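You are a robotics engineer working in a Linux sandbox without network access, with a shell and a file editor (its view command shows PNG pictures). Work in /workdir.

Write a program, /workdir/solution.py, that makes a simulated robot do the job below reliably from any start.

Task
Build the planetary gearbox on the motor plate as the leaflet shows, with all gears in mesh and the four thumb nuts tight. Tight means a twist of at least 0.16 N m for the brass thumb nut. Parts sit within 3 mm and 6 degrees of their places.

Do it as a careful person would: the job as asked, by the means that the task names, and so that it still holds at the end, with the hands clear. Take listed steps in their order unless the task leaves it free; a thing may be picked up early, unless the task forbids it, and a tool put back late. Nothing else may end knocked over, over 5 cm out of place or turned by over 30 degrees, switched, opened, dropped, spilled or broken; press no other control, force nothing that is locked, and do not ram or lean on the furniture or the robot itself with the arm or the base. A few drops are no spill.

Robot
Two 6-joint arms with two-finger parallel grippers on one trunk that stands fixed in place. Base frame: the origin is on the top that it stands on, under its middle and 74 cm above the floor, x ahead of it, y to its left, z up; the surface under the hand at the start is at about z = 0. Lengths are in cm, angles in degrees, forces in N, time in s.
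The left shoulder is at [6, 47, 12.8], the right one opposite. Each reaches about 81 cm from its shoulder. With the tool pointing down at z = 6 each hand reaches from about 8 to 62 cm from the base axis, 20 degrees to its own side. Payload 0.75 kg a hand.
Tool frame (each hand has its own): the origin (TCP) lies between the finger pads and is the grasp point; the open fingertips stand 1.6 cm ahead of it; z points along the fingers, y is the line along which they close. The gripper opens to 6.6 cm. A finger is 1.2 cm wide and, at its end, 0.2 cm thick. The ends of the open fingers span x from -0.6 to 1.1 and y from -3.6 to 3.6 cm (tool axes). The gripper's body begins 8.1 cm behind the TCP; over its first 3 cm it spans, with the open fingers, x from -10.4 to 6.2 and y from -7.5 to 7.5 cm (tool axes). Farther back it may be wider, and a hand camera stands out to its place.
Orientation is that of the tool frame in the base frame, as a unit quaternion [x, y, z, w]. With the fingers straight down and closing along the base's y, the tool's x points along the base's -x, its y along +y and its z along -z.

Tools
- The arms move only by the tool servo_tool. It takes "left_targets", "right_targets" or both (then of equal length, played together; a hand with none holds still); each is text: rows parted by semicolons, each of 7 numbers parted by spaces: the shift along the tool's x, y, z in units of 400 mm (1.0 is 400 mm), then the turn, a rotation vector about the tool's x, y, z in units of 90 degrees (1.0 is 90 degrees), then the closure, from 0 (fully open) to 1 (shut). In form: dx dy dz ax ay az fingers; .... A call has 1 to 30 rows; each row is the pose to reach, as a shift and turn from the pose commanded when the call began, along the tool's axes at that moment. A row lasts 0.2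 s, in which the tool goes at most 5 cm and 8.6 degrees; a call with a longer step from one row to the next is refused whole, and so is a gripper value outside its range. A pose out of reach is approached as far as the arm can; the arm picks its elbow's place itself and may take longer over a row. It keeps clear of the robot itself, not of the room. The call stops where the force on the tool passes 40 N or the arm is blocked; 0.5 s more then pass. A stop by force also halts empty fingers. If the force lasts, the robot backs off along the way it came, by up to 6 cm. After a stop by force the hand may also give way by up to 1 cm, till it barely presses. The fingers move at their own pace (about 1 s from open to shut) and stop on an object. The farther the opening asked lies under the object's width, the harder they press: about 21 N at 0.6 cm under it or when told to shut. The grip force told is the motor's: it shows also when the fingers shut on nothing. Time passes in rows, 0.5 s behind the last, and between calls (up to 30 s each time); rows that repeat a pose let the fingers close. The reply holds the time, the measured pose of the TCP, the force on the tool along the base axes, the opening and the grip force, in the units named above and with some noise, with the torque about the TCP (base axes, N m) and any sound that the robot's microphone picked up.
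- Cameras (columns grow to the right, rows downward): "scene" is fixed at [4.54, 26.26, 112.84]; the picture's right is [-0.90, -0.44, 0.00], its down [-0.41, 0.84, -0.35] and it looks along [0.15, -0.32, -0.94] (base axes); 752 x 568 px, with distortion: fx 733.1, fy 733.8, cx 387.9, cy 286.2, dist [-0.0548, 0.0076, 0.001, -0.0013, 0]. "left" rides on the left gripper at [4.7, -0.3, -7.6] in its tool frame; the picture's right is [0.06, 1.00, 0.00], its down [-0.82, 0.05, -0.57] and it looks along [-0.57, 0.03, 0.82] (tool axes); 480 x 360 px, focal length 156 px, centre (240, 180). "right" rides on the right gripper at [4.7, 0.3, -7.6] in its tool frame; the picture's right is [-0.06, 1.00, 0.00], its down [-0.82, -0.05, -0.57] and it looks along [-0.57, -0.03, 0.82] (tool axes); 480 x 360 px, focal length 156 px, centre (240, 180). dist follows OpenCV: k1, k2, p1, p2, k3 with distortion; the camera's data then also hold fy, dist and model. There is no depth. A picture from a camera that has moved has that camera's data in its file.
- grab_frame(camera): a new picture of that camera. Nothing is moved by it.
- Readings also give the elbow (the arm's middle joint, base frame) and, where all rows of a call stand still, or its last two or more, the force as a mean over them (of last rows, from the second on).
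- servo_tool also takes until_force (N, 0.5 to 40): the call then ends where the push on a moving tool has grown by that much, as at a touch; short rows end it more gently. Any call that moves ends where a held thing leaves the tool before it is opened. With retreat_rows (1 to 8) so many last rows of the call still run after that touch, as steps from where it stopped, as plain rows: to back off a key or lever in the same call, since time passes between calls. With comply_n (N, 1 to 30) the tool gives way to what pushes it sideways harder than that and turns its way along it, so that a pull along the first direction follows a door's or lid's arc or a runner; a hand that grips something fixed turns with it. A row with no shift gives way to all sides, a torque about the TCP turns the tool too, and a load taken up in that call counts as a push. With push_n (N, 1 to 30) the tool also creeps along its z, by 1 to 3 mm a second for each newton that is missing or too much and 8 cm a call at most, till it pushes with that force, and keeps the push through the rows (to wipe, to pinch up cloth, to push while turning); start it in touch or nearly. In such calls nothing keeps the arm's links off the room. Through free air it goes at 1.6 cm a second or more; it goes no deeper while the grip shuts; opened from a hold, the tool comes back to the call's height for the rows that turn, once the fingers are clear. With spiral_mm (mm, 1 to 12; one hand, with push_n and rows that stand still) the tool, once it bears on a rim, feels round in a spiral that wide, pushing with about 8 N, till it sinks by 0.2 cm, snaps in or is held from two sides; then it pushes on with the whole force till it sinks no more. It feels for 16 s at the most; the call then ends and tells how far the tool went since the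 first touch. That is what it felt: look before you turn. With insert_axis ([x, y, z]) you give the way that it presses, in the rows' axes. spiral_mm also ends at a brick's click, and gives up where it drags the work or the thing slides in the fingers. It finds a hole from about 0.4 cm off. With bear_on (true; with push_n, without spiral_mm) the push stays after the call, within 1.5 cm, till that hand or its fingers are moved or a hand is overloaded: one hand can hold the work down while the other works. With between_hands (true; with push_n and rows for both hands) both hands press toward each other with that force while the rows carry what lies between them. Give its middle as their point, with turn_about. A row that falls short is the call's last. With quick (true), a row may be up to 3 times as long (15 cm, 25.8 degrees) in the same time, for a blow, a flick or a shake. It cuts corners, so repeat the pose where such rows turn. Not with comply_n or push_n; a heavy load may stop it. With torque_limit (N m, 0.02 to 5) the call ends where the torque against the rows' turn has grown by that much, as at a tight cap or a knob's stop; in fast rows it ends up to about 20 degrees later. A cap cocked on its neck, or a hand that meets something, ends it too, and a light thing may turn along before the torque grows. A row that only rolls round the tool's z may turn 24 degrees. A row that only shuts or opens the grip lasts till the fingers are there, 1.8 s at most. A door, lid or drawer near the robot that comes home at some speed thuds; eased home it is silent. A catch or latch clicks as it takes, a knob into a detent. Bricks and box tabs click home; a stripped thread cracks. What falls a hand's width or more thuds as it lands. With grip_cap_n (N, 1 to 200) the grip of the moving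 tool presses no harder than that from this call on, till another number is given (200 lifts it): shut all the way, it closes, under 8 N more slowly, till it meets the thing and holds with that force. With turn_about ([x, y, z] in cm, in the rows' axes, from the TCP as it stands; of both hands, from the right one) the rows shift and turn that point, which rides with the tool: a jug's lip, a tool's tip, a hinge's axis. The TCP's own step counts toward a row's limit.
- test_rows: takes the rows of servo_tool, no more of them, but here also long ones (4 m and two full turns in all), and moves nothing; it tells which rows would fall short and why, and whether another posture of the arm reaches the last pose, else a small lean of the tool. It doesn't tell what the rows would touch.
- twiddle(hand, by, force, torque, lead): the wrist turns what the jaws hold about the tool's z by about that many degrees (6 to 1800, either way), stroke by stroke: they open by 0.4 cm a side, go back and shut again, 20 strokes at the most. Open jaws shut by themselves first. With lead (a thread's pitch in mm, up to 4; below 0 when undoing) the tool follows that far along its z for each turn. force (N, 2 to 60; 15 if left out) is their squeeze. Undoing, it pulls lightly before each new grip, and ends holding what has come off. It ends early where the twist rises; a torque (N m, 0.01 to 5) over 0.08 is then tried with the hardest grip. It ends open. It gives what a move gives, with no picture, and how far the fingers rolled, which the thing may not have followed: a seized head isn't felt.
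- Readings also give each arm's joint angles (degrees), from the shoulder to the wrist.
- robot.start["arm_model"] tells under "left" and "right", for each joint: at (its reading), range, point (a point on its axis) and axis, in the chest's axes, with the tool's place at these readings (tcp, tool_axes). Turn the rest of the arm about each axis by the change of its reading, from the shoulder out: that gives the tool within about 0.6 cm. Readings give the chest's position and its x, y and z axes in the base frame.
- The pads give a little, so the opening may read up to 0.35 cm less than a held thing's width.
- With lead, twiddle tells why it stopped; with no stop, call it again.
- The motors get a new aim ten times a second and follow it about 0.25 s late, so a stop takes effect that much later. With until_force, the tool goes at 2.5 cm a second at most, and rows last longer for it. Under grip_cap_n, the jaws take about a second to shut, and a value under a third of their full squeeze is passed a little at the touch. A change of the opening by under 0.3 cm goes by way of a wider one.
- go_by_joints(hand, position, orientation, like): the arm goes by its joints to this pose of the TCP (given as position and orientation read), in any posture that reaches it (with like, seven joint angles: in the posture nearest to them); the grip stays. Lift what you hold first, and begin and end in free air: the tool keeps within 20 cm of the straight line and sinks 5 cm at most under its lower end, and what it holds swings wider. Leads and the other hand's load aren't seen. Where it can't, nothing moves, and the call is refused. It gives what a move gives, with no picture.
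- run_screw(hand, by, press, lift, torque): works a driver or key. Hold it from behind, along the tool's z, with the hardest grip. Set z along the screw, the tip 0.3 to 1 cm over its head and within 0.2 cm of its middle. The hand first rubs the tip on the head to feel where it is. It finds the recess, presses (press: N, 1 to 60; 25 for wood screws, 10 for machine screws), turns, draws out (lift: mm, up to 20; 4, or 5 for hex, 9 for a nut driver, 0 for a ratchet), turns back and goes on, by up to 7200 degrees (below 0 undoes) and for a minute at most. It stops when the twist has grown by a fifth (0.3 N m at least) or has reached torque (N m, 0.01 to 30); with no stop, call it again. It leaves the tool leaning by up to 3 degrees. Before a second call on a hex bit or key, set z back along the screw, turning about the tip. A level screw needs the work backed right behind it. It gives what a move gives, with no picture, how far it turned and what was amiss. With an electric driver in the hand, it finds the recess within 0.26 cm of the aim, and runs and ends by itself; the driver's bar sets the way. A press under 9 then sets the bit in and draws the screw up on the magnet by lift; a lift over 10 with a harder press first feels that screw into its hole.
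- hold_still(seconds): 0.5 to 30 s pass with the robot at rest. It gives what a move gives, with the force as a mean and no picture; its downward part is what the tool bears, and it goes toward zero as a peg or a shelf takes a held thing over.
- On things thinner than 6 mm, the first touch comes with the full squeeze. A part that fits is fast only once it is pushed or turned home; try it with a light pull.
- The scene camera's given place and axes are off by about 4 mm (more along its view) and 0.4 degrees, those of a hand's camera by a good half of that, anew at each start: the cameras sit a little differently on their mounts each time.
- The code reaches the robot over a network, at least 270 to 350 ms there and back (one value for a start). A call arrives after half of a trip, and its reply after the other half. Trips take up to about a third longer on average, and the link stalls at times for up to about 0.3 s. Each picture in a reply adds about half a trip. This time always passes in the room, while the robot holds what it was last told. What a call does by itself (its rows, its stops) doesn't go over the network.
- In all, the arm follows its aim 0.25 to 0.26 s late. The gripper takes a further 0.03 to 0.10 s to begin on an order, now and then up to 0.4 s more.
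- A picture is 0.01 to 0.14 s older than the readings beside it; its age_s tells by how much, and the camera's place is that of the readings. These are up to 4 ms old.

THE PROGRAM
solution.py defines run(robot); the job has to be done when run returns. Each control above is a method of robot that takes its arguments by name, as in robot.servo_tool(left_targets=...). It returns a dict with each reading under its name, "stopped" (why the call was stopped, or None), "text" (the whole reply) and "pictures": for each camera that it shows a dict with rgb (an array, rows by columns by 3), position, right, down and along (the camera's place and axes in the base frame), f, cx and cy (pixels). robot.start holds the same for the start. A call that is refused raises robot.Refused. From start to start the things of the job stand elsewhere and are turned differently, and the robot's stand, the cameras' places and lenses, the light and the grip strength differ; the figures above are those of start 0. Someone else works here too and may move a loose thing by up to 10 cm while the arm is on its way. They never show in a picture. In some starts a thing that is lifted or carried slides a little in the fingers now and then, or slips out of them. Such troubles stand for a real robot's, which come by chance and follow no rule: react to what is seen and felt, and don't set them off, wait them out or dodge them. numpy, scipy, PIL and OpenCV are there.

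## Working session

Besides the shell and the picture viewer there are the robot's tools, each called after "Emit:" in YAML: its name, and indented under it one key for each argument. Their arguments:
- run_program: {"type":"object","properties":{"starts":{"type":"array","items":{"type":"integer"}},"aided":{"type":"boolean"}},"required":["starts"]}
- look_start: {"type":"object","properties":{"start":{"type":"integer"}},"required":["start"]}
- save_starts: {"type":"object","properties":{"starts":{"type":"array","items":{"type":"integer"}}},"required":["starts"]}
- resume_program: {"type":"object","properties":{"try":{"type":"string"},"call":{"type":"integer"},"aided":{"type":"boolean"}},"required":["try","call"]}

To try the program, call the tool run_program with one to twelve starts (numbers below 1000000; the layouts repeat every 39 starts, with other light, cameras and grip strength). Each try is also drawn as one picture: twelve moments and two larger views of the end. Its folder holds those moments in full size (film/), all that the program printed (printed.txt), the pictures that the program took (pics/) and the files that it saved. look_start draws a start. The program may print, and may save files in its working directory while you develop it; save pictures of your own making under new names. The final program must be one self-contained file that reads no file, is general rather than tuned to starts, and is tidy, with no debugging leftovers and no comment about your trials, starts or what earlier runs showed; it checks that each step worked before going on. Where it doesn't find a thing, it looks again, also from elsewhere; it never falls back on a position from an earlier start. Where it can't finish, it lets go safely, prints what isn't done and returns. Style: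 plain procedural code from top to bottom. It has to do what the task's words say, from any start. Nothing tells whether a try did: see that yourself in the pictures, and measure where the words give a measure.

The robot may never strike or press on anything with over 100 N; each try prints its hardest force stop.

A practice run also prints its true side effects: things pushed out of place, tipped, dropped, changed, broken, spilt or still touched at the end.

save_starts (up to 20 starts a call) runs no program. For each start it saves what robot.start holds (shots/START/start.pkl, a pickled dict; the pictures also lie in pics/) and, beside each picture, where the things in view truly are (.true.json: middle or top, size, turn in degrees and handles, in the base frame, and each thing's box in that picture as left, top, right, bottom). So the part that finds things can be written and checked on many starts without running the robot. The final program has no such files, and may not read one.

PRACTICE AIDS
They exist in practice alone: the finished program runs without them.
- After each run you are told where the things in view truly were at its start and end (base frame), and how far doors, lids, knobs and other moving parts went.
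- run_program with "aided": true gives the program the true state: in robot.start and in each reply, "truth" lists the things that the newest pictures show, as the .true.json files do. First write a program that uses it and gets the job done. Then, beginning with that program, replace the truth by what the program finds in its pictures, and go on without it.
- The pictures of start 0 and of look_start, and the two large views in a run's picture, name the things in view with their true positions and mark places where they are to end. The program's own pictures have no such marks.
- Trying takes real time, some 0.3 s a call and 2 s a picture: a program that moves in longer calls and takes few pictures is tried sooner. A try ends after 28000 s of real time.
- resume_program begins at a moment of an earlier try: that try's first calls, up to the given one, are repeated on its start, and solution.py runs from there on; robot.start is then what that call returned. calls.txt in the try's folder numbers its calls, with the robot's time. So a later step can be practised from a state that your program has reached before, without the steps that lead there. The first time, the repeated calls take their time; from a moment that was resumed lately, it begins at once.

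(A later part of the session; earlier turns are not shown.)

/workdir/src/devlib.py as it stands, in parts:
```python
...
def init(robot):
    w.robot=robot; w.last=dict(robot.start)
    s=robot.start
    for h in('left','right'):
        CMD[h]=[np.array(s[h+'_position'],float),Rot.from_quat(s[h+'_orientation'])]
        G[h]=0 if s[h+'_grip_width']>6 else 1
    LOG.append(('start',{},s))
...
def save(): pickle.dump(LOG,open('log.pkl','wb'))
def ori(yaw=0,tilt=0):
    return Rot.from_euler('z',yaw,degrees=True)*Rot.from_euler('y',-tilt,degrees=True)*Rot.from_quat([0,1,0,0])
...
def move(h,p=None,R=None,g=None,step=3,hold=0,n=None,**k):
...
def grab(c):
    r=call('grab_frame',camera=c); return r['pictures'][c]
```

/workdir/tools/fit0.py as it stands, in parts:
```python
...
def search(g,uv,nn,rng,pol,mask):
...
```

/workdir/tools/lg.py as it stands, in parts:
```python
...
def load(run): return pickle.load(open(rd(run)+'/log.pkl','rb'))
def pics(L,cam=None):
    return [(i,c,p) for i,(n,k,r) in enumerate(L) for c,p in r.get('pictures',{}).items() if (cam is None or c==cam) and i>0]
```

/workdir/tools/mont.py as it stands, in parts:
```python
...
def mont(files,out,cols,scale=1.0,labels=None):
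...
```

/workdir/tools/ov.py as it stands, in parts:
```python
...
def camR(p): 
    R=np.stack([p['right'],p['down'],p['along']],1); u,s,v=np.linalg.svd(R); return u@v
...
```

```bash
cd /workdir; for f in tools/*.py; do echo "=== $f"; cat $f; done; cat exp/e3.py
```

```text
=== tools/fit0.py
import numpy as np,cv2
from scipy.spatial.transform import Rotation as Rot
from scipy.ndimage import map_coordinates
from ov import *
def fmask(rgb):
    m=np.zeros((360,480),np.uint8)
    a=np.array([[0,0],[122,0],[155,55],[196,195],[194,222],[110,200],[0,195]])
    b=np.array([[480,0],[372,0],[335,55],[286,195],[288,222],[370,200],[480,195]])
    cv2.fillPoly(m,[a,b],1); m[:25]=1
    return m[::-1,::-1].astype(bool)
def outline(t,S=7.5,th=0.4,n=50):
    X=[];N=[]
    s=np.linspace(-S+.2,S-.2,n)
    for d in np.array([[1,0,0],[0,1,0],[-1,0,0],[0,-1,0.]]):
        e=np.cross([0,0,1],d)
        z=-th if t@d>S else 0
        X.append(d*S+s[:,None]*e+[0,0,z]);N.append(np.tile(d,(n,1)))
    X=np.concatenate(X);N=np.concatenate(N)
    return X,np.cross([0,0,1],N),N
def search(g,uv,nn,rng,pol,mask):
    s=np.arange(-rng-1,rng+1.01,.5)
    q=uv[:,None]+s[None,:,None]*nn[:,None]
    v=map_coordinates(g,[q[...,1],q[...,0]],order=1,mode='nearest')
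    bad=map_coordinates(mask.astype(np.float32),[q[...,1],q[...,0]],order=1,cval=1)>0
    d=(v[:,2:]-v[:,:-2]); d=d*pol if pol else abs(d)
    d[bad[:,2:]|bad[:,:-2]]=0
    s=s[1:-1]
    k=np.argmax((d*np.exp(-.3*(s/rng)**2))[:,1:-1],1)+1;i=np.arange(len(k))
    a,b,c=d[i,k-1],d[i,k],d[i,k+1]
    off=s[k]+.5*np.clip(.5*(a-c)/np.minimum(a-2*b+c,-1e-6),-1,1)
    return off,b*(a>0)*(c>0)*~bad[:,len(s)//2+1]
def fit(rgb,R,t,mask,S=7.5,th=.4,rngs=(30,30,20,12,6,3,2,2),f=156.5):
    g=cv2.GaussianBlur(rgb[...,0].astype(np.float32),(0,0),.6)
    R0,t0=R,t
    for rng in rngs:
        X,T,N=outline(t,S,th)
        uv=prj(R,t,X,f);tt=prj(R,t,X+.01*T,f)-uv;nn=np.stack([tt[:,1],-tt[:,0]],1);nn/=np.linalg.norm(nn,axis=1)[:,None]
        nn*=np.sign(((prj(R,t,X+.01*N,f)-uv)*nn).sum(1))[:,None]
        off,st=search(g,uv,nn,rng,1,mask)
        ok=st>10
        q=uv+off[:,None]*nn
        for it in range(4):
            def res(x):
                return ((prj(Rot.from_rotvec(x[:3]).as_matrix()@R,t+x[3:],X,f)-q)*nn).sum(1)
            r=res(np.zeros(6));J=np.stack([(res(np.eye(6)[k]*1e-5)-r)/1e-5 for k in range(6)],1)
            sg=max(rng/6,.25)
            w=ok/(1+(r/sg)**2)/sg**2/4
            H=J.T@(w[:,None]*J);P=np.diag(1/np.r_[[.08]*3,[1.5]*3]**2)
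            x=-np.linalg.solve(H+P,J.T@(w*r)+P@np.r_[Rot.from_matrix(R@R0.T).as_rotvec(),t-t0])
            R=Rot.from_rotvec(x[:3]).as_matrix()@R;t=t+x[3:]
    good=ok&(abs(r)<.7)
    return R,t,dict(n=good.sum(),nok=ok.sum(),rms=np.sqrt((r[good]**2).mean()),sd=np.sqrt(np.diag(np.linalg.inv(H+P))),q=q[good],H=H,X=X[good],nn=nn[good])
def plate_curves(S=7.5,P=2.65,hp=5.2):
    cs=[np.array([[1,1,0],[1,-1,0],[-1,-1,0],[-1,1,0],[1,1,0]])*S,circ([0,0,0.1],1.1),circ([0,0,2.0],.25)]
    for a in(-1,1):
        for b in(-1,1): cs+=[circ([a*P,b*P,0.1],.6),circ([a*P,b*P,hp],.4)]
    return cs
=== tools/fr.py
import sys;sys.path.insert(0,'tools')
from lg import *
from scipy.spatial.transform import Rotation as Rot
np.set_printoptions(precision=2,suppress=True,linewidth=170)
J=[0,1,3,4,5,6]
def fk(am,q):
    R=np.eye(3);t=np.zeros(3);ax=[];pt=[]
    for k,qq in zip(J,q):
        a=np.array(am['axis'][k]);a=a/np.linalg.norm(a);p=np.array(am['point'][k])+[0,0,12.8]
        ax.append(R@a);pt.append(R@p+t)
        Q=Rot.from_rotvec(a*np.radians(qq-am['at'][k])).as_matrix()
        t=R@(p-Q@p)+t;R=R@Q
    return np.array(ax),np.array(pt),R@(np.array(am['tcp'])+[0,0,12.8])+t,Rot.from_matrix(R@np.array(am['tool_axes']).T)
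def ik(am,q,p,R):
    q=np.array(q,float)
    for i in range(5):
        ax,pt,t,r=fk(am,q)
        Jm=np.r_[np.cross(ax,t-pt).T,ax.T]
        q+=np.degrees(np.linalg.solve(Jm,np.r_[p-t,(R*r.inv()).as_rotvec()]))
    return q
def errs(L,h):
    s=L[0][2];am=s['arm_model'][h];p=np.array(s[h+'_position']);R=Rot.from_quat(s[h+'_orientation']);out=[];qp=np.array(s[h+'_joint angles'])[J]
    for i,(n,k,r) in enumerate(L):
        if n=='servo_tool' and h+'_targets' in k:
            row=np.array(k[h+'_targets'].split(';')[-1].split(),float)
            p=p+R.apply(row[:3]*40);R=R*Rot.from_rotvec(np.radians(row[3:6]*90))
            q=ik(am,np.array(r[h+'_joint angles'])[J],np.array(r[h+'_position']),Rot.from_quat(r[h+'_orientation']));qc=ik(am,q,p,R)
            out.append((i,qc-qp,q-qc,q,np.array(r[h+'_wrist_force'])));qp=qc
    return out
if __name__=='__main__':
    for i,d,e,q,F in errs(load(6),'right')[15:70]: print(i,d,e,F)
    for s in(2,16,14,38):
      for h in('left','right'):
        E=errs(load(f'runs/007_start{s}'),h);d=np.array([e[1] for e in E]);e=np.array([e[2] for e in E])
        print(s,h,'pos',np.array([np.median(e[d[:,k]>2,k]) for k in range(6)]),'neg',np.array([np.median(e[d[:,k]<-2,k]) for k in range(6)]),'sd',np.array([np.std(e[d[:,k]<-2,k]) for k in range(6)]))
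=== tools/geo.py
import numpy as np,cv2,pickle,json
def ray(p,uv):
    uv=np.array(uv,float).reshape(-1,1,2)
    K=np.array([[p['f'],0,p['cx']],[0,p.get('fy',p['f']),p['cy']],[0,0,1]])
    n=cv2.undistortPoints(uv,K,np.array(p.get('dist',np.zeros(5)),float)).reshape(-1,2)
    return n[:,:1]*np.array(p['right'])+n[:,1:]*np.array(p['down'])+np.array(p['along'])
def onz(p,uv,z):
    d=ray(p,uv);o=np.array(p['position']);return o+d*((z-o[2])/d[:,2:])
def proj(p,X):
    X=np.array(X,float).reshape(-1,3)-np.array(p['position'])
    c=np.stack([X@np.array(p[k]) for k in('right','down','along')],1)
    K=np.array([[p['f'],0,p['cx']],[0,p.get('fy',p['f']),p['cy']],[0,0,1]])
    return cv2.projectPoints(c,np.zeros(3),np.zeros(3),K,np.array(p.get('dist',np.zeros(5)),float))[0].reshape(-1,2)
def ortho(p,z=0,ppc=8,x=(-10,80),y=(-70,80)):
    xs=x[1]-np.arange(int((x[1]-x[0])*ppc))/ppc;ys=y[1]-np.arange(int((y[1]-y[0])*ppc))/ppc
    X,Y=np.meshgrid(xs,ys,indexing='ij')
    uv=proj(p,np.stack([X,Y,X*0+z],-1)).reshape(X.shape+(2,)).astype(np.float32)
    return cv2.remap(p['rgb'],uv[...,0],uv[...,1],cv2.INTER_CUBIC)
def st(s): return pickle.load(open(f'/workdir/shots/{s}/start.pkl','rb'))
=== tools/kin0.py
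import sys;sys.path.insert(0,'tools')
from lg import *;from fit0 import *
np.set_printoptions(precision=2,suppress=True,linewidth=170)
def fk(am,q):
    R=np.eye(3);t=np.zeros(3);ax=[];pt=[]
    for k in(0,1,3,4,5,6):
        a=np.array(am['axis'][k]);a=a/np.linalg.norm(a);p=np.array(am['point'][k])+[0,0,12.8]
        ax.append(R@a);pt.append(R@p+t)
        Q=Rot.from_rotvec(a*np.radians(q[k]-am['at'][k])).as_matrix()
        t=R@(p-Q@p)+t;R=R@Q
    return np.array(ax),np.array(pt),R@(np.array(am['tcp'])+[0,0,12.8])+t
def collect(run):
    L=load(run);D={'left':[],'right':[]}
    C=np.array([34.5,-0.9,4.2])
    for h in D:
        corr=(np.eye(3),np.zeros(3))
        for i,c,p in pics(L,h):
            r=L[i-1][2]
            if r[h+'_grip_width']<6.5 or (abs(r[h+'_position'][1])>23 and r[h+'_position'][0]<27 and r[h+'_position'][2]>19): continue
            R0=camR(p);t0=p['position']-C
            R,t,info=fit(p['rgb'],corr[0]@R0,t0+corr[1],fmask(0))
            if not D[h]: corr=(R@R0.T,t-t0)
            ax,pt,tcp=fk(L[0][2]['arm_model'][h],r[h+'_joint angles'])
            D[h].append(dict(i=i,R0=R0,t0=t0+C,R=R,t=t,info=info,q=np.array(r[h+'_joint angles']),ax=ax,pt=pt,tcp=np.array(r[h+'_position']),fk=tcp,F=np.array(r[h+'_wrist_force']),T=np.array(r[h+'_wrist_torque']),Rt=Rot.from_quat(r[h+'_orientation']).as_matrix(),qprev=np.array(next(L[j][2][h+'_joint angles'] for j in range(i-2,-1,-1) if h+'_joint angles' in L[j][2]))))
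    return D
if __name__=='__main__':
    A={}
    for s in(2,16,14,38):
        D=collect(f'runs/007_start{s}');A[s]=D
        for h in D:
            print(s,h)
            for d in D[h][:10] if s in(2,14) else D[h][:2]:
                print(d['i'],np.degrees(Rot.from_matrix(d['R']@d['R0'].T).as_rotvec()),d['t']+[34.5,-.9,4.2]-d['t0'],d['info']['n'],round(d['info']['rms'],2),(d['q']-d['qprev']).round(0),d['fk']-d['tcp'])
    pickle.dump(A,open('kin.pkl','wb'))
=== tools/kin1.py
import sys;sys.path.insert(0,'tools')
from kin0 import *
from scipy.optimize import least_squares
A=pickle.load(open('kin.pkl','rb'))
def grav(d):
    ax,pt=d['ax'],d['pt'];sh,el,wr=pt[1],pt[2],pt[4];z=(d['tcp']-wr)/20
    ms=[(0.8,sh+.68*(el-sh),1),(0.73,el+.6*(wr-el),2),(0.9,wr+z*9,5)]
    tau=np.zeros(6)
    for m,r,last in ms:
        for k in range(last+1): tau[k]+=np.cross((r-pt[k])/100,[0,0,-9.81*m])@ax[k]
    return tau
def predict(d,x):
    dq=np.radians(x[:6]+x[6:12]*d['tau'])
    R=d['R0']@Rot.from_rotvec(np.radians(x[12:15])).as_matrix();t=d['t0']+d['Rt']@x[15:18]
    for k in range(5,-1,-1):
        Q=Rot.from_rotvec(d['ax'][k]*dq[k]).as_matrix();R=Q@R;t=Q@(t-d['pt'][k])+d['pt'][k]
    return R,t
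def resid(d,x,pl):
    R,t=predict(d,x);Z=Rot.from_euler('z',-pl[3],degrees=True).as_matrix()
    R=Z@R;t=Z@(t-pl[:3])
    return np.r_[Rot.from_matrix(R@d['R'].T).as_rotvec(),t-d['t']],R,t
if __name__=='__main__':
  for s,D in A.items():
    L=load(f'runs/007_start{s}')
    for h in D:
        for d in D[h]: d['tau']=grav(d)
    sig=np.r_[[3]*6,[1]*6,[.3]*3,[.25]*3]
    def f(x):
        out=[x[:18]/sig,x[18:36]/sig,[x[39]/.5]]
        for j,h in enumerate(D):
            for d in D[h]: 
                r=d['U']@resid(d,x[18*j:18*j+18],x[36:])[0]; n=np.linalg.norm(r)
                out.append(r*np.sqrt(np.log1p(n*n/9)*9)/max(n,1e-9))
        return np.concatenate(out)
    x=np.r_[np.zeros(36),34.5,-.9,5,0]
    for it in range(2):
        for h in D:
            for d in D[h]:
                Cv=np.linalg.inv(d['info']['H']+np.eye(6)*1e-3)+np.diag(np.r_[[.001]*3,[.015]*3]**2)
                d['U']=np.linalg.cholesky(np.linalg.inv(Cv)).T
        sol=least_squares(f,x,max_nfev=15);x=sol.x
        for j,h in enumerate(D):
            for d in D[h]:
                _,R,t=resid(d,x[18*j:18*j+18],x[36:])
                d['R'],d['t'],d['info']=fit(L[d['i']][2]['pictures'][h]['rgb'],R,t,fmask(0),rngs=(4,3,2,2))
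    sd=np.sqrt(np.diag(np.linalg.inv(sol.jac.T@sol.jac)))
    print('start',s,'plate',x[36:],sd[36:])
    for j,h in enumerate(D):
        y=x[18*j:18*j+18];e=sd[18*j:18*j+18]
        print(h,'off',y[:6],'comp',y[6:12],'cam',y[12:]);print('   sd',e[:6],e[6:12],e[12:])
        r=np.array([resid(d,y,x[36:])[0] for d in D[h]]);n=[np.linalg.norm(d['U']@a) for d,a in zip(D[h],r)]
        print('   med',np.degrees(np.median(abs(r[:,:3]),0)),np.median(abs(r[:,3:]),0),np.round(n,1))
    print(D['left'][0]['tau'])
  pickle.dump(A,open('kin2.pkl','wb'))
=== tools/kin2.py
import sys;sys.path.insert(0,'tools')
from kin1 import *
X={'left':np.array([1.55,0.34,-0.72,-3.94,-0.59,1.58, 0,-0.02,-0.02,-0.36,-0.19,-0.02,0.22,-0.07,-0.07,-0.21,-0.09,-0.07]),
'right':np.array([-0.53,0.2,-0.49,1.01,0.72,2.22,-0.,-0.01,-0.06,-0.26,0.16,-0.,-0.24,0.15,0.12,-0.16,0.15,0.16])}
def pose(L,i,h):
    p=L[i][2]['pictures'][h];r=L[i-1][2]
    ax,pt,tcp=fk(L[0][2]['arm_model'][h],r[h+'_joint angles'])
    d=dict(R0=camR(p),t0=p['position'],ax=ax,pt=pt,tcp=np.array(r[h+'_position']),Rt=Rot.from_quat(r[h+'_orientation']).as_matrix());d['tau']=grav(d)
    return predict(d,X[h])
if __name__=='__main__':
    L=load(6);T=load('runs/007_start2')[0][2]['truth']
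    out=[]
    for i,h in((38,'right'),(44,'right'),(52,'right'),(58,'right'),(110,'left'),(118,'left'),(124,'left'),(29,'right')):
        R,t=pose(L,i,h);cs=[]
        for o in T:
            c=np.array(o['centre']);c[2]=0
            if (c-t)@R[:,2]<3: continue
            cs+=[circ(c,o['size'][0]/2),circ(c+[0,0,o['size'][2]],o['size'][0]/2)]
        cs+=[c+[33.88,.1,5.98] for c in plate_curves(hp=5.7)]
        cs=[c for c in cs if ((c-t)@R[:,2]).min()>1]
        out.append(draw(L[i][2]['pictures'][h]['rgb'],[prj(R,t,c) for c in cs],2)[200:,100:-100])
    mont(out,'view/a.png',2,1)
=== tools/lg.py
import pickle,glob,sys,cv2,numpy as np
sys.path.insert(0,'/workdir/tools')
from mont import mont
def rd(run):
    d=glob.glob(f'/workdir/runs/{int(run):03d}_*')[0] if not isinstance(run,str) or run.isdigit() else run
    return d
def load(run): return pickle.load(open(rd(run)+'/log.pkl','rb'))
def pics(L,cam=None):
    return [(i,c,p) for i,(n,k,r) in enumerate(L) for c,p in r.get('pictures',{}).items() if (cam is None or c==cam) and i>0]
=== tools/mont.py
import sys,cv2,numpy as np
def mont(files,out,cols,scale=1.0,labels=None):
    ims=[cv2.imread(f) if isinstance(f,str) else f for f in files]
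    ims=[cv2.resize(i,None,fx=scale,fy=scale,interpolation=cv2.INTER_CUBIC if scale>1 else cv2.INTER_AREA) for i in ims]
    h=max(i.shape[0] for i in ims);w=max(i.shape[1] for i in ims)
    rows=(len(ims)+cols-1)//cols
    M=np.zeros((rows*h,cols*w,3),np.uint8)
    for k,i in enumerate(ims):
        i=i.copy()
        if labels: cv2.putText(i,str(labels[k]),(4,14),0,0.5,(0,255,255),1)
        M[k//cols*h:k//cols*h+i.shape[0],k%cols*w:k%cols*w+i.shape[1]]=i
    cv2.imwrite(out,M)
if __name__=='__main__':
    out,cols,scale=sys.argv[1],int(sys.argv[2]),float(sys.argv[3])
    mont(sys.argv[4:],out,cols,scale,[f[-30:] for f in sys.argv[4:]])
=== tools/ov.py
import numpy as np,cv2
def camR(p): 
    R=np.stack([p['right'],p['down'],p['along']],1); u,s,v=np.linalg.svd(R); return u@v
def prj(R,t,X,f=156.5):
    c=(np.asarray(X,float)-t)@R
    return c[...,:2]/np.maximum(c[...,2:],1e-3)*f+[240,180]
def circ(c,r,n=40):
    a=np.linspace(0,2*np.pi,n);return np.array(c)+r*np.stack([np.cos(a),np.sin(a),0*a],1)
def draw(rgb,curves,k=3,off=0.5,pts=None,flip=True):
    im=cv2.resize(np.ascontiguousarray(rgb[...,::-1]),None,fx=k,fy=k,interpolation=cv2.INTER_CUBIC)
    for c in curves:
        q=np.clip(((c+off)*k-0.5)*16,-1e6,1e6).astype(np.int32)
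        cv2.polylines(im,[q],False,(0,255,0),1,cv2.LINE_AA,4)
    if pts is not None:
        for q in pts: cv2.circle(im,tuple((((q+off)*k-.5)*16).astype(int)),16,(0,0,255),-1,cv2.LINE_AA,4)
    return im[::-1,::-1].copy() if flip else im
=== tools/plates.py
import sys;sys.path.insert(0,'tools')
from geo import *;from mont import mont
res={};out=[]
for s in range(40):
    p=st(s)['pictures']['scene']
    ppc=4
    o=ortho(p,4.3,ppc,(10,60),(-45,45)).astype(np.float32)+4
    l=np.log(o)
    br=l[...,2]-l[...,0]; lum=l.mean(-1)
    wood=np.median(br); wl=np.median(lum)
    plate=((br>wood+.22)&(lum<wl-.25)&(lum>wl-1.5)&(l[...,1]-l[...,0]<.25)).astype(np.float32)
    woodm=(br<wood+.2).astype(np.float32)
    n=15*ppc
    a=cv2.boxFilter(plate,-1,(n,n));b=cv2.boxFilter(woodm,-1,(n+12,n+12),normalize=False)-cv2.boxFilter(woodm,-1,(n,n),normalize=False)
    sc=a+.5*b/((n+12)**2-n*n)-cv2.boxFilter(woodm,-1,(n,n))
    i,j=np.unravel_index(sc.argmax(),sc.shape)
    c=(60-i/ppc,45-j/ppc);res[s]=c
    print(s,c,round(float(sc.max()),2),'L %.1f R %.1f'%(np.hypot(c[0]-6,c[1]-47),np.hypot(c[0]-6,c[1]+47)))
    im=np.ascontiguousarray((o-4).astype(np.uint8)[...,::-1]);cv2.rectangle(im,(j-n//2,i-n//2),(j+n//2,i+n//2),(0,255,0));out.append(im)
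mont(out,'view/a.png',5,1,list(range(40)))
pickle.dump(res,open('plates.pkl','wb'))
def run(robot):
    init(robot)
    try:
        move('left',[30,47,30],ori(0))
        move('right',[30,-47,30],ori(0))
        for h,P in(('right',[(34.2,-29.5,3.3),(42.5,-18.3,2.3),(27.5,-16,1.1),(21,-28.7,2.6),(12.1,-20.8,1.1),(47.2,-29.8,2.3)]),('left',[(26.3,22.9,2.4),(43.5,16.7,1),(41.5,29,1.7),(26,34.5,1.7),(59.1,27.5,1.7)])):
            sg=1 if h=='left' else -1
            for x,y,z in P:
                az=np.degrees(np.arctan2(y-sg*47,x-6))
                move(h,[x,y,13],ori(az))
                for dy,fw,dz,tilt in((0,0,3.2,0),(0,4.5,3.2,0),(0,-3,3.2,25),(50,0,3.2,0),(-50,0,3.2,0),(0,0,8,0)):
                    if x>58 and fw>0: continue
                    if abs(y+16)<.1 and dy<0: continue
                    a=np.radians(az+dy)
                    move(h,[x+fw*np.cos(a),y+fw*np.sin(a),max(z+dz,5.5)],ori(az+dy,tilt),hold=2); grab(h)
                move(h,[x,y,13],ori(az))
            move(h,[30,sg*47,30],ori(0))
    finally: save()
```

```bash
cd /workdir; ls start0/pics runs/008_start2 | head -40; python -c "
import json;print(json.dumps(json.load(open('shots/0/pics/000_scene.true.json')))[:5000])" ; ls shots/0/pics; sed -n 1,12p runs/008_start2/calls.txt
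```

```text
runs/008_start2:
calls.txt
film
film.png
log.pkl
pics
printed.txt
solution.py
trace.txt

start0/pics:
000_left.json
000_left.png
000_right.json
000_right.png
000_scene.json
000_scene.png
{"time_s": 0.0, "things": [{"name": "sun gear", "centre": [7.6, -20.9, 1.7], "size": [3.4, 3.4, 3.3], "yaw": -109.0, "tilt": 0, "foot_top_z": [0.0, 3.3], "box": [483, 270, 504, 292]}, {"name": "planet bearing", "centre": [49.7, -0.5, 0.6], "size": [2.2, 2.2, 1.1], "yaw": -67.0, "tilt": 0, "foot_top_z": [0.0, 1.1], "box": [200, 274, 215, 289]}, {"name": "planet gear", "centre": [16.9, 4.8, 1.2], "size": [4.9, 4.9, 2.3], "yaw": -68.0, "tilt": 0, "foot_top_z": [0.0, 2.3], "box": [357, 380, 389, 413]}, {"name": "pin spacer", "centre": [30.1, -26.7, 1.3], "size": [1.3, 1.3, 2.6], "yaw": -9.0, "tilt": 0, "foot_top_z": [0.0, 2.6], "box": [381, 191, 390, 204]}, {"name": "planet bearing", "centre": [44.4, -1.0, 0.6], "size": [2.2, 2.2, 1.1], "yaw": 26.0, "tilt": 0, "foot_top_z": [0.0, 1.1], "box": [230, 285, 242, 299]}, {"name": "planet gear", "centre": [40.8, 7.0, 1.2], "size": [4.9, 4.9, 2.3], "yaw": -8.0, "tilt": 0, "foot_top_z": [0.0, 2.3], "box": [215, 328, 248, 359]}, {"name": "pin spacer", "centre": [22.3, -1.1, 1.3], "size": [1.3, 1.3, 2.6], "yaw": 153.0, "tilt": 0, "foot_top_z": [0.0, 2.6], "box": [354, 340, 362, 353]}, {"name": "planet bearing", "centre": [58.1, -35.8, 0.6], "size": [2.2, 2.2, 1.1], "yaw": -2.0, "tilt": 0, "foot_top_z": [0.0, 1.1], "box": [261, 92, 275, 106]}, {"name": "planet gear", "centre": [32.0, -37.7, 1.2], "size": [4.9, 4.9, 2.3], "yaw": -160.0, "tilt": 0, "foot_top_z": [0.0, 2.3], "box": [389, 132, 417, 158]}, {"name": "pin spacer", "centre": [20.0, -15.5, 1.3], "size": [1.3, 1.3, 2.6], "yaw": -156.0, "tilt": 0, "foot_top_z": [0.0, 2.6], "box": [407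, 270, 415, 284]}, {"name": "planet bearing", "centre": [49.0, -33.0, 0.6], "size": [2.2, 2.2, 1.1], "yaw": -15.0, "tilt": 0, "foot_top_z": [0.0, 1.1], "box": [299, 123, 312, 137]}, {"name": "planet gear", "centre": [49.1, -19.0, 1.2], "size": [4.9, 4.9, 2.3], "yaw": -79.0, "tilt": 0, "foot_top_z": [0.0, 2.3], "box": [251, 178, 281, 206]}, {"name": "pin spacer", "centre": [9.8, -12.2, 1.3], "size": [1.3, 1.3, 2.6], "yaw": 152.0, "tilt": 0, "foot_top_z": [0.0, 2.6], "box": [455, 313, 465, 326]}, {"name": "ring gear", "centre": [29.0, 16.6, 1.2], "size": [14.4, 14.4, 2.4], "yaw": -91.0, "tilt": 0, "foot_top_z": [0.0, 2.4], "box": [216, 383, 314, 473]}, {"name": "cross brace", "centre": [45.0, 18.4, 0.5], "size": [9.6, 9.6, 1.0], "yaw": -42.0, "tilt": 0, "foot_top_z": [0.0, 1.0], "box": [139, 366, 201, 426]}, {"name": "brass thumb nut", "centre": [21.1, -5.3, 0.9], "size": [2.5, 2.5, 1.7], "yaw": -71.0, "tilt": 0, "foot_top_z": [0.0, 1.7], "box": [369, 319, 385, 335]}]}
000_left.json
000_left.png
000_left.true.json
000_right.json
000_right.png
000_right.true.json
000_scene.json
000_scene.png
000_scene.true.json
1 1.5 s servo_tool
2 3.2 s servo_tool
3 5.8 s servo_tool
4 7.7 s servo_tool
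5 8.0 s grab_frame
6 9.8 s servo_tool
7 10.2 s grab_frame
8 12.3 s servo_tool
9 12.6 s grab_frame
10 15.4 s servo_tool
11 15.7 s grab_frame
12 19.7 s servo_tool
```

View /workdir/start0/pics/000_scene.png

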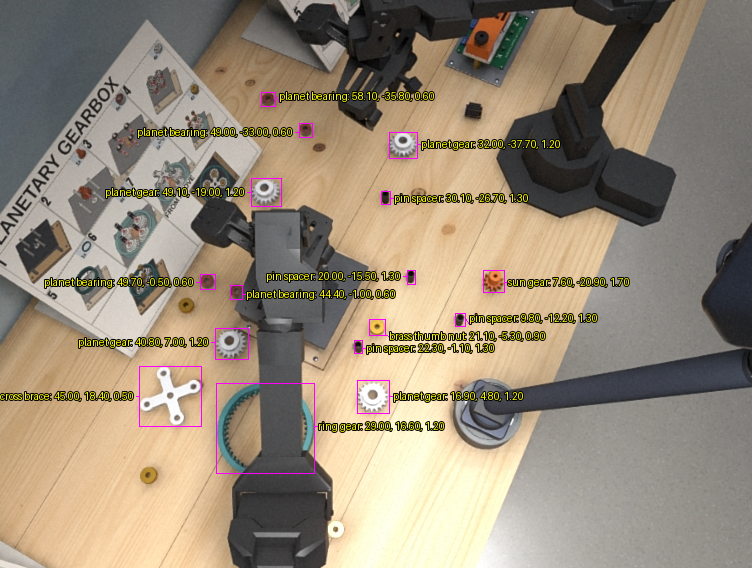

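```bash
cd /workdir; cat > /tmp/a.py <<'E'
import sys;sys.path.insert(0,'tools')
from lg import *
L=load(8)
P={i:p for i,c,p in pics(L)}
print(sorted(P))
ids=[5,7,19,21,45,47,59,88,102,116,118,130]
ids=[i for i in ids if i in P]
mont([np.ascontiguousarray(P[i]['rgb'][::-1,::-1,::-1]) for i in ids],'view/a.png',3,1.2,ids)
E
python /tmp/a.py
```

```text
[5, 7, 9, 11, 13, 15, 19, 21, 23, 25, 27, 29, 33, 35, 37, 39, 41, 45, 47, 49, 51, 53, 55, 59, 61, 63, 65, 67, 69, 73, 75, 77, 79, 81, 83, 88, 90, 92, 94, 96, 98, 102, 104, 106, 108, 110, 112, 116, 118, 120, 122, 124, 126, 130, 132, 134, 136, 138, 140, 144, 146, 148, 150, 152]
```

View /workdir/view/a.png

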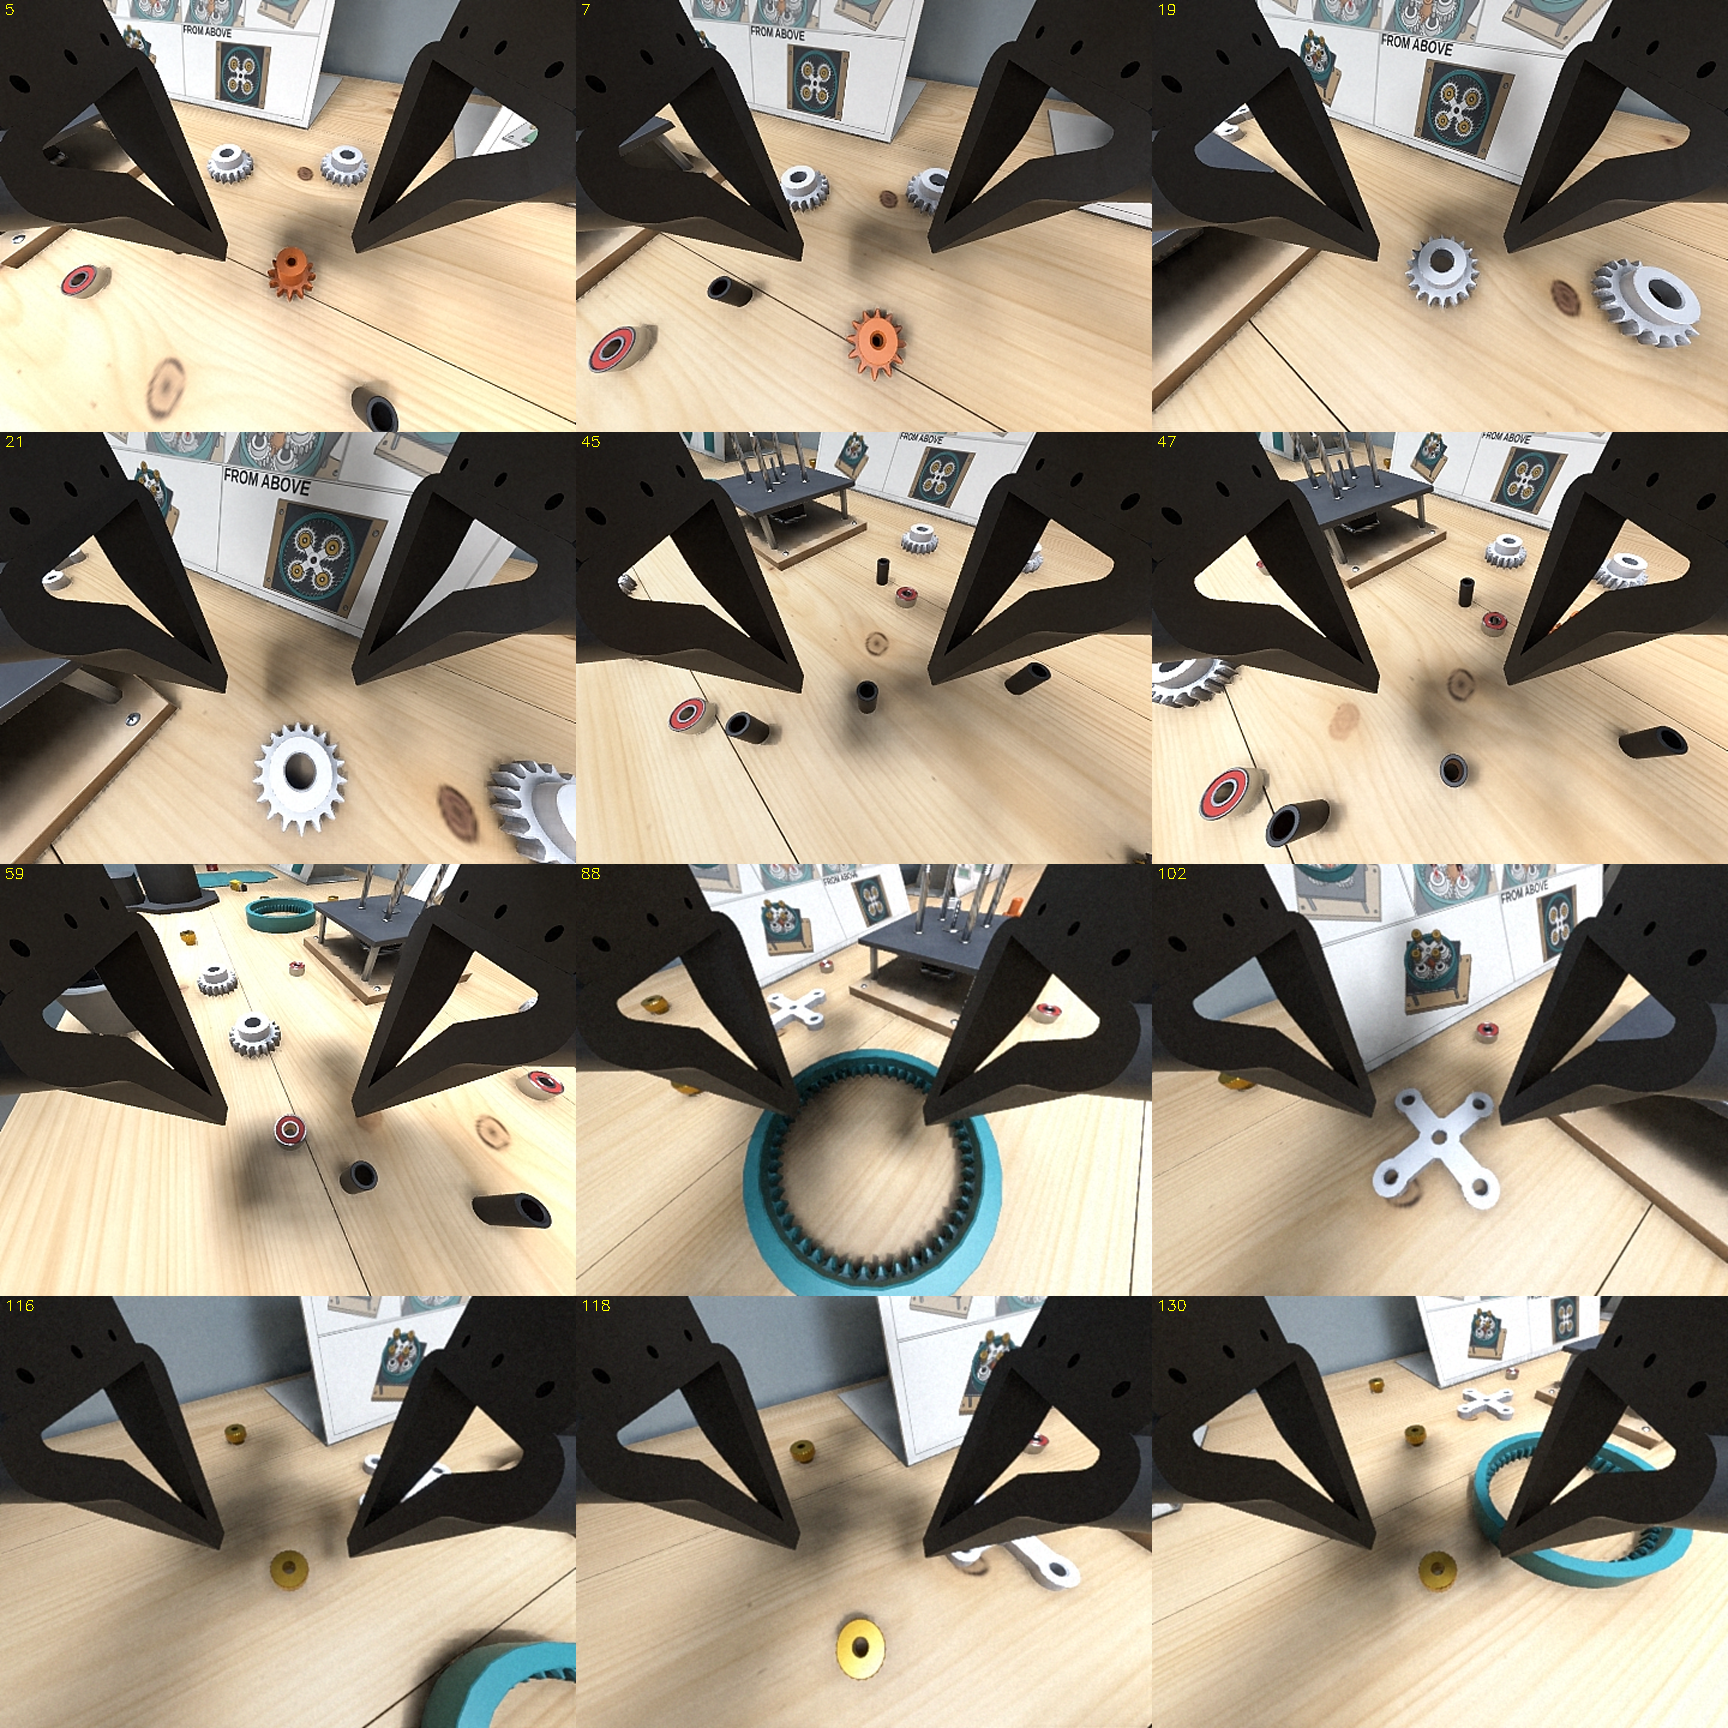

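```bash
cd /workdir; cat > tools/fing.py <<'E'
import sys;sys.path.insert(0,'tools')
from lg import *;from fit0 import search;from ov import *;from geo import st
from scipy.spatial.transform import Rotation as Rot
from scipy.optimize import least_squares
np.set_printoptions(precision=3,suppress=True,linewidth=170)
def mount(p,r,h):
    Rt=Rot.from_quat(r[h+'_orientation']).as_matrix()
    return Rt.T@camR(p),Rt.T@(p['position']-np.array(r[h+'_position']))
M={'left':[],'right':[]};OBS=[]
for s in range(40):
    S=st(s)
    for h in M:
        M[h].append(mount(S['pictures'][h],S,h));OBS.append((s,h,S['pictures'][h]['rgb'],S[h+'_grip_width']))
for s in (2,14,16,38):
    L=load(f'runs/007_start{s}')
    for h in M:
        for i,c,p in pics(L,h)[-6:]: OBS.append((s,h,p['rgb'],L[i-1][2][h+'_grip_width']))
NOM={}
for h in M:
    R=Rot.from_matrix([m[0] for m in M[h]]);t=np.array([m[1] for m in M[h]])
    NOM[h]=(R.mean().as_matrix(),t.mean(0))
    if __name__=='__main__': print(h,NOM[h],t.std(0),np.degrees((R*R.mean().inv()).as_rotvec()).std(0), R.mean().as_rotvec(),S['pictures'][h]['f'])
if __name__=='__main__':
    print([(o[0],o[1],o[3]) for o in OBS[80:92]], set(round(st(s)['pictures']['left']['f'],2) for s in range(40)))
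    V={'A':[(6.6,183,149),(4,204,147),(1.3,226,146),(0,237,146)],'B':[(6.6,186,162),(4,206,161),(1.3,228,160)],'C':[(6.6,48,191),(4,90,188),(1.3,136,185),(0,161,183)],'D':[(6.6,138,302),(4,172,298),(1.3,205,298)],'E':[(6.6,118,324),(4,156,323),(1.3,197,323)],'b1':[(1.3,85,185),(0,125,183)],'b2':[(1.3,36,240),(0,78,240)],'b3':[(1.3,40,266),(0,82,263)]}
    R,t=NOM['right']
    for k,v in V.items():
        v=np.array(v,float)
        s=least_squares(lambda X:(prj(R,t,X-v[:,:1]*[0,.5,0])-v[:,1:]).ravel(),[0,-1,0.]);print(k,s.x,abs(s.fun).max())
    mont([np.ascontiguousarray((255*(o[2]/255.)**.5).astype(np.uint8)[::-1,::-1,::-1]) for o in OBS[86:92]],'view/a.png',3,1.25)
E
python tools/fing.py
```

```text
left (array([[ 0.06 , -0.817, -0.574],
       [ 0.998,  0.049,  0.035],
       [-0.   , -0.575,  0.818]]), array([ 4.696, -0.264, -7.597])) [0.088 0.085 0.017] [0.075 0.064 0.059] [-0.49  -0.461  1.46 ] 156.5
right (array([[-0.06 , -0.817, -0.573],
       [ 0.998, -0.049, -0.035],
       [ 0.   , -0.574,  0.819]]), array([ 4.68 ,  0.298, -7.606])) [0.104 0.1   0.018] [0.078 0.055 0.064] [-0.468 -0.498  1.575] 156.5
[(2, 'left', 6.6), (2, 'left', 5.3), (2, 'left', 4.0), (2, 'left', 2.6), (2, 'left', 1.3), (2, 'left', 0.0), (2, 'right', 6.6), (2, 'right', 5.3), (2, 'right', 4.0), (2, 'right', 2.6), (2, 'right', 1.3), (2, 'right', 0.0)] {156.5}
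A [ 0.972 -0.115  1.313] 0.48203699139702394
B [ 0.164 -0.084  1.086] 0.3370319859905635
C [ 2.206 -2.1   -4.088] 1.227225867820465
D [-2.439 -0.816 -5.291] 1.90132944897897
E [-1.956 -0.86  -6.102] 0.37839587789756024
b1 [ 3.344 -1.588 -5.626] 0.002055826376619052
b2 [ 2.783 -2.214 -6.216] 0.7907566917817519
b3 [ 2.487 -2.168 -6.427] 0.8344335109842405
```

View /workdir/view/a.png

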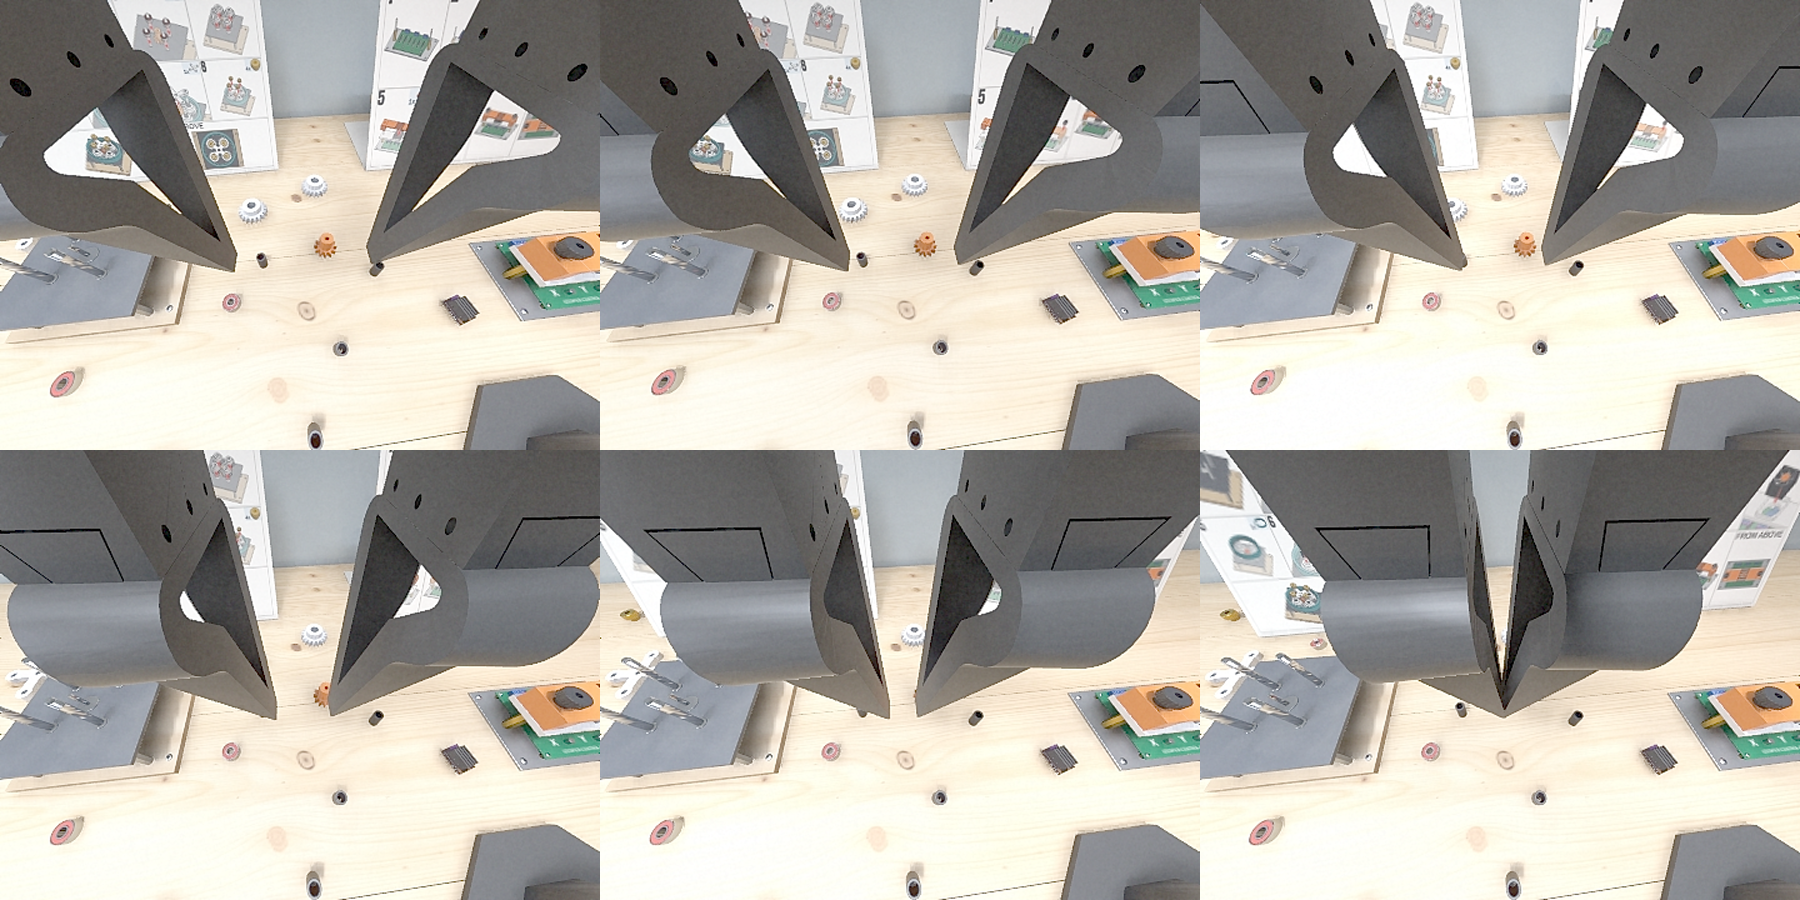

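```bash
cd /workdir; cat > tools/fing2.py <<'E'
from fing import *
ends=np.array([[[.97,.115,1.31],[2.2,2.1,-4.09]],[[.16,.084,1.09],[-2.44,.816,-5.29]],[[.97,.115,1.31],[.16,.084,1.09]]])
fr=[np.linspace(.05,.8,16),np.linspace(.05,.85,16),np.linspace(.25,.75,3)]
keys=sorted({(o[0],o[1]) for o in OBS});mnt={k:np.zeros(6) for k in keys}
def model(e,w):
    X=[];T=[];P=[]
    for sg in(-1,1):
        for j,(a,b) in enumerate(e):
            a=(a+[0,w/2,0])*[1,sg,1];b=(b+[0,w/2,0])*[1,sg,1]
            X.append(a+fr[j][:,None]*(b-a));T.append(np.tile(b-a,(len(fr[j]),1)));P+=[sg*(1,-1,-1)[j]]*len(fr[j])
    return np.concatenate(X),np.concatenate(T),np.array(P)
def cam(h,m): return NOM[h][0]@Rot.from_rotvec(np.radians(m[:3])).as_matrix(),NOM[h][1]+m[3:]
from scipy.sparse import lil_matrix
for rng in(9,5,2.5,2):
    Q=[]
    for s,h,rgb,w in OBS:
        R,t=cam(h,mnt[s,h]);X,T,P=model(ends,w)
        uv=prj(R,t,X);tt=prj(R,t,X+.001*T)-uv;nn=np.stack([tt[:,1],-tt[:,0]],1);nn/=np.linalg.norm(nn,axis=1)[:,None];nn*=P[:,None]
        g=cv2.GaussianBlur(rgb.astype(np.float32).mean(2),(0,0),.5)
        off,sg=search(g,uv,nn,rng,1,np.zeros((360,480)))
        o2,s2=search(g,uv,nn,rng,-1,np.zeros((360,480)))
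        if s==0 and rng==9: print(sg.mean(),s2.mean())
        if s2.mean()>sg.mean(): off,sg=o2,s2
        Q.append((uv+off[:,None]*nn,nn,(sg>35)*(w>1)))
    def f(x):
        e=x[:18].reshape(3,2,3);m=x[18:].reshape(-1,6);out=[(e-ends).ravel()/.3,(m/[.2,.2,.2,.2,.2,.2]).ravel()]
        for (s,h,rgb,w),(q,nn,ok) in zip(OBS,Q):
            R,t=cam(h,m[keys.index((s,h))]);out.append(((prj(R,t,model(e,w)[0])-q)*nn).sum(1)*ok/.3)
        return np.concatenate(out)
    n=70;S=lil_matrix((18+6*len(keys)+n*len(OBS),18+6*len(keys)))
    for i in range(S.shape[1]): S[i,i]=1
    for i,o in enumerate(OBS):
        a=S.shape[1]+i*n;k=18+6*keys.index(o[:2]);S[a:a+n,:18]=1;S[a:a+n,k:k+6]=1
    sol=least_squares(f,np.r_[ends.ravel(),np.concatenate([mnt[k] for k in keys])],jac_sparsity=S,loss='cauchy',f_scale=2.,max_nfev=25)
    ends=sol.x[:18].reshape(3,2,3);m=sol.x[18:].reshape(-1,6);mnt=dict(zip(keys,m))
    r=sol.fun[S.shape[1]:]*.3;print(rng,np.median(abs(r[r!=0])),(r!=0).mean(),ends.reshape(-1,3).tolist().__repr__()[:0])
print(ends)
for h in NOM:
    m=np.array([mnt[k] for k in keys if k[1]==h]);print(h,m.mean(0),m.std(0))
for s in(2,14,16,38):
    for h in NOM: print(s,h,mnt[s,h],M[h][s][1]-NOM[h][1])
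r=r.reshape(len(OBS),70);print(np.array([np.median(c[c!=0]) for c in r.T]).round(2))
E
time python tools/fing2.py
cat > exp/e4.py <<'E'
def run(robot):
    init(robot)
    try:
        move('right',[26,-20,16],ori(0))
        move('left',[26,4,26],ori(-90,45),hold=3);grab('left')
        for yaw in(45,90):
            move('right',[26,-20,16],ori(yaw),hold=3);grab('left');grab('scene')
        move('right',[26,-15,24],ori(0),hold=3);grab('left');grab('scene')
        move('right',g=1,hold=8);grab('left')
        move('right',[26,-15,24],ori(90),hold=3);grab('left')
        move('right',g=0,hold=8);grab('left')
        move('left',[30,40,30],ori(0))
        for xy in((20,-12),(36,-36),(50,-40)):
            move('right',[*xy,8],ori(20))
            move('right',[*xy,4],ori(20),hold=2);grab('right')
            for z in(3,2.5,2,1.5,1,.5,0,-1):
                move('right',[*xy,z],hold=2)
            grab('right')
            move('right',[*xy,8],ori(20))
    finally: save()
E
cat src/devlib.py exp/e4.py > solution.py; python -c "
import pickle,json
for o in json.load(open('shots/2/pics/000_scene.true.json'))['things']: print(o['name'],o['centre'])"
```

```text
59.3825 5.7368045
71.58402 15.041999
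9 0.6292390617108353 0.8357142857142857 
5 0.4728675635491969 0.8290178571428571 
2.5 0.3248067242911107 0.7810267857142857 
2 0.2963152359135872 0.7694196428571428 
[[[ 0.971  0.19   1.216]
  [ 2.087  2.283 -4.081]]

 [[-0.149  0.004  1.171]
  [-2.608  0.7   -5.262]]

 [[ 0.952 -0.024  1.387]
  [ 0.143 -0.108  1.183]]]
left [ 0.001 -0.003  0.001  0.008 -0.024 -0.002] [0.011 0.014 0.007 0.086 0.09  0.05 ]
right [ 0.002 -0.002  0.003  0.016 -0.007  0.   ] [0.009 0.012 0.008 0.087 0.073 0.036]
2 left [ 0.    -0.016  0.002 -0.111 -0.158  0.014] [-0.019  0.049  0.001]
2 right [-0.002  0.018  0.013 -0.078  0.123  0.074] [-0.079 -0.004  0.009]
14 left [-0.003 -0.003 -0.003 -0.    -0.077 -0.082] [-0.167 -0.012 -0.001]
14 right [ 0.008 -0.003  0.023  0.201  0.037 -0.125] [-0.09  -0.122 -0.01 ]
16 left [-0.029  0.024 -0.008 -0.113  0.179 -0.167] [-0.01   0.071 -0.018]
16 right [-0.016 -0.002  0.007 -0.252  0.016  0.083] [-0.084  0.086 -0.011]
38 left [ 0.011 -0.018 -0.005 -0.082 -0.16   0.185] [ 0.064 -0.109 -0.009]
38 right [ 0.002 -0.007  0.025  0.032 -0.041 -0.008] [ 0.12   0.005 -0.011]
[ 0.01  0.05  0.06 -0.01 -0.    0.06  0.02  0.04  0.04  0.03  0.02  0.05  0.1   0.06  0.1   0.13  0.08  0.03  0.09  0.07  0.06  0.06  0.05  0.04  0.01  0.01 -0.02 -0.03
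 -0.05 -0.06 -0.09 -0.09  0.13  0.13  0.19  0.    0.04  0.01  0.04  0.02  0.01  0.01 -0.02  0.06  0.03 -0.   -0.    0.02 -0.01 -0.02  0.01 -0.03 -0.02 -0.    0.04 -0.02
 -0.02  0.04  0.04  0.05  0.08  0.09  0.09  0.06  0.11  0.11  0.12 -0.08 -0.02 -0.1 ]
sun gear [34.2, -29.5, 1.7]
planet bearing [27.5, -16.0, 0.6]
planet gear [10.2, 0.9, 1.2]
pin spacer [32.7, -20.0, 1.3]
planet bearing [21.1, 0.8, 0.6]
planet gear [47.2, -29.8, 1.2]
pin spacer [21.0, -28.7, 1.3]
planet bearing [12.1, -20.8, 0.6]
planet gear [12.2, -10.7, 1.2]
pin spacer [29.7, -35.8, 1.3]
planet bearing [49.1, 6.5, 0.6]
planet gear [42.5, -18.3, 1.2]
pin spacer [14.6, -24.8, 1.3]
ring gear [26.3, 22.9, 1.2]
cross brace [43.5, 16.7, 0.5]
brass thumb nut [59.1, 27.5, 0.9]
real	0m35.160s
user	0m34.996s
sys	0m0.336s
```

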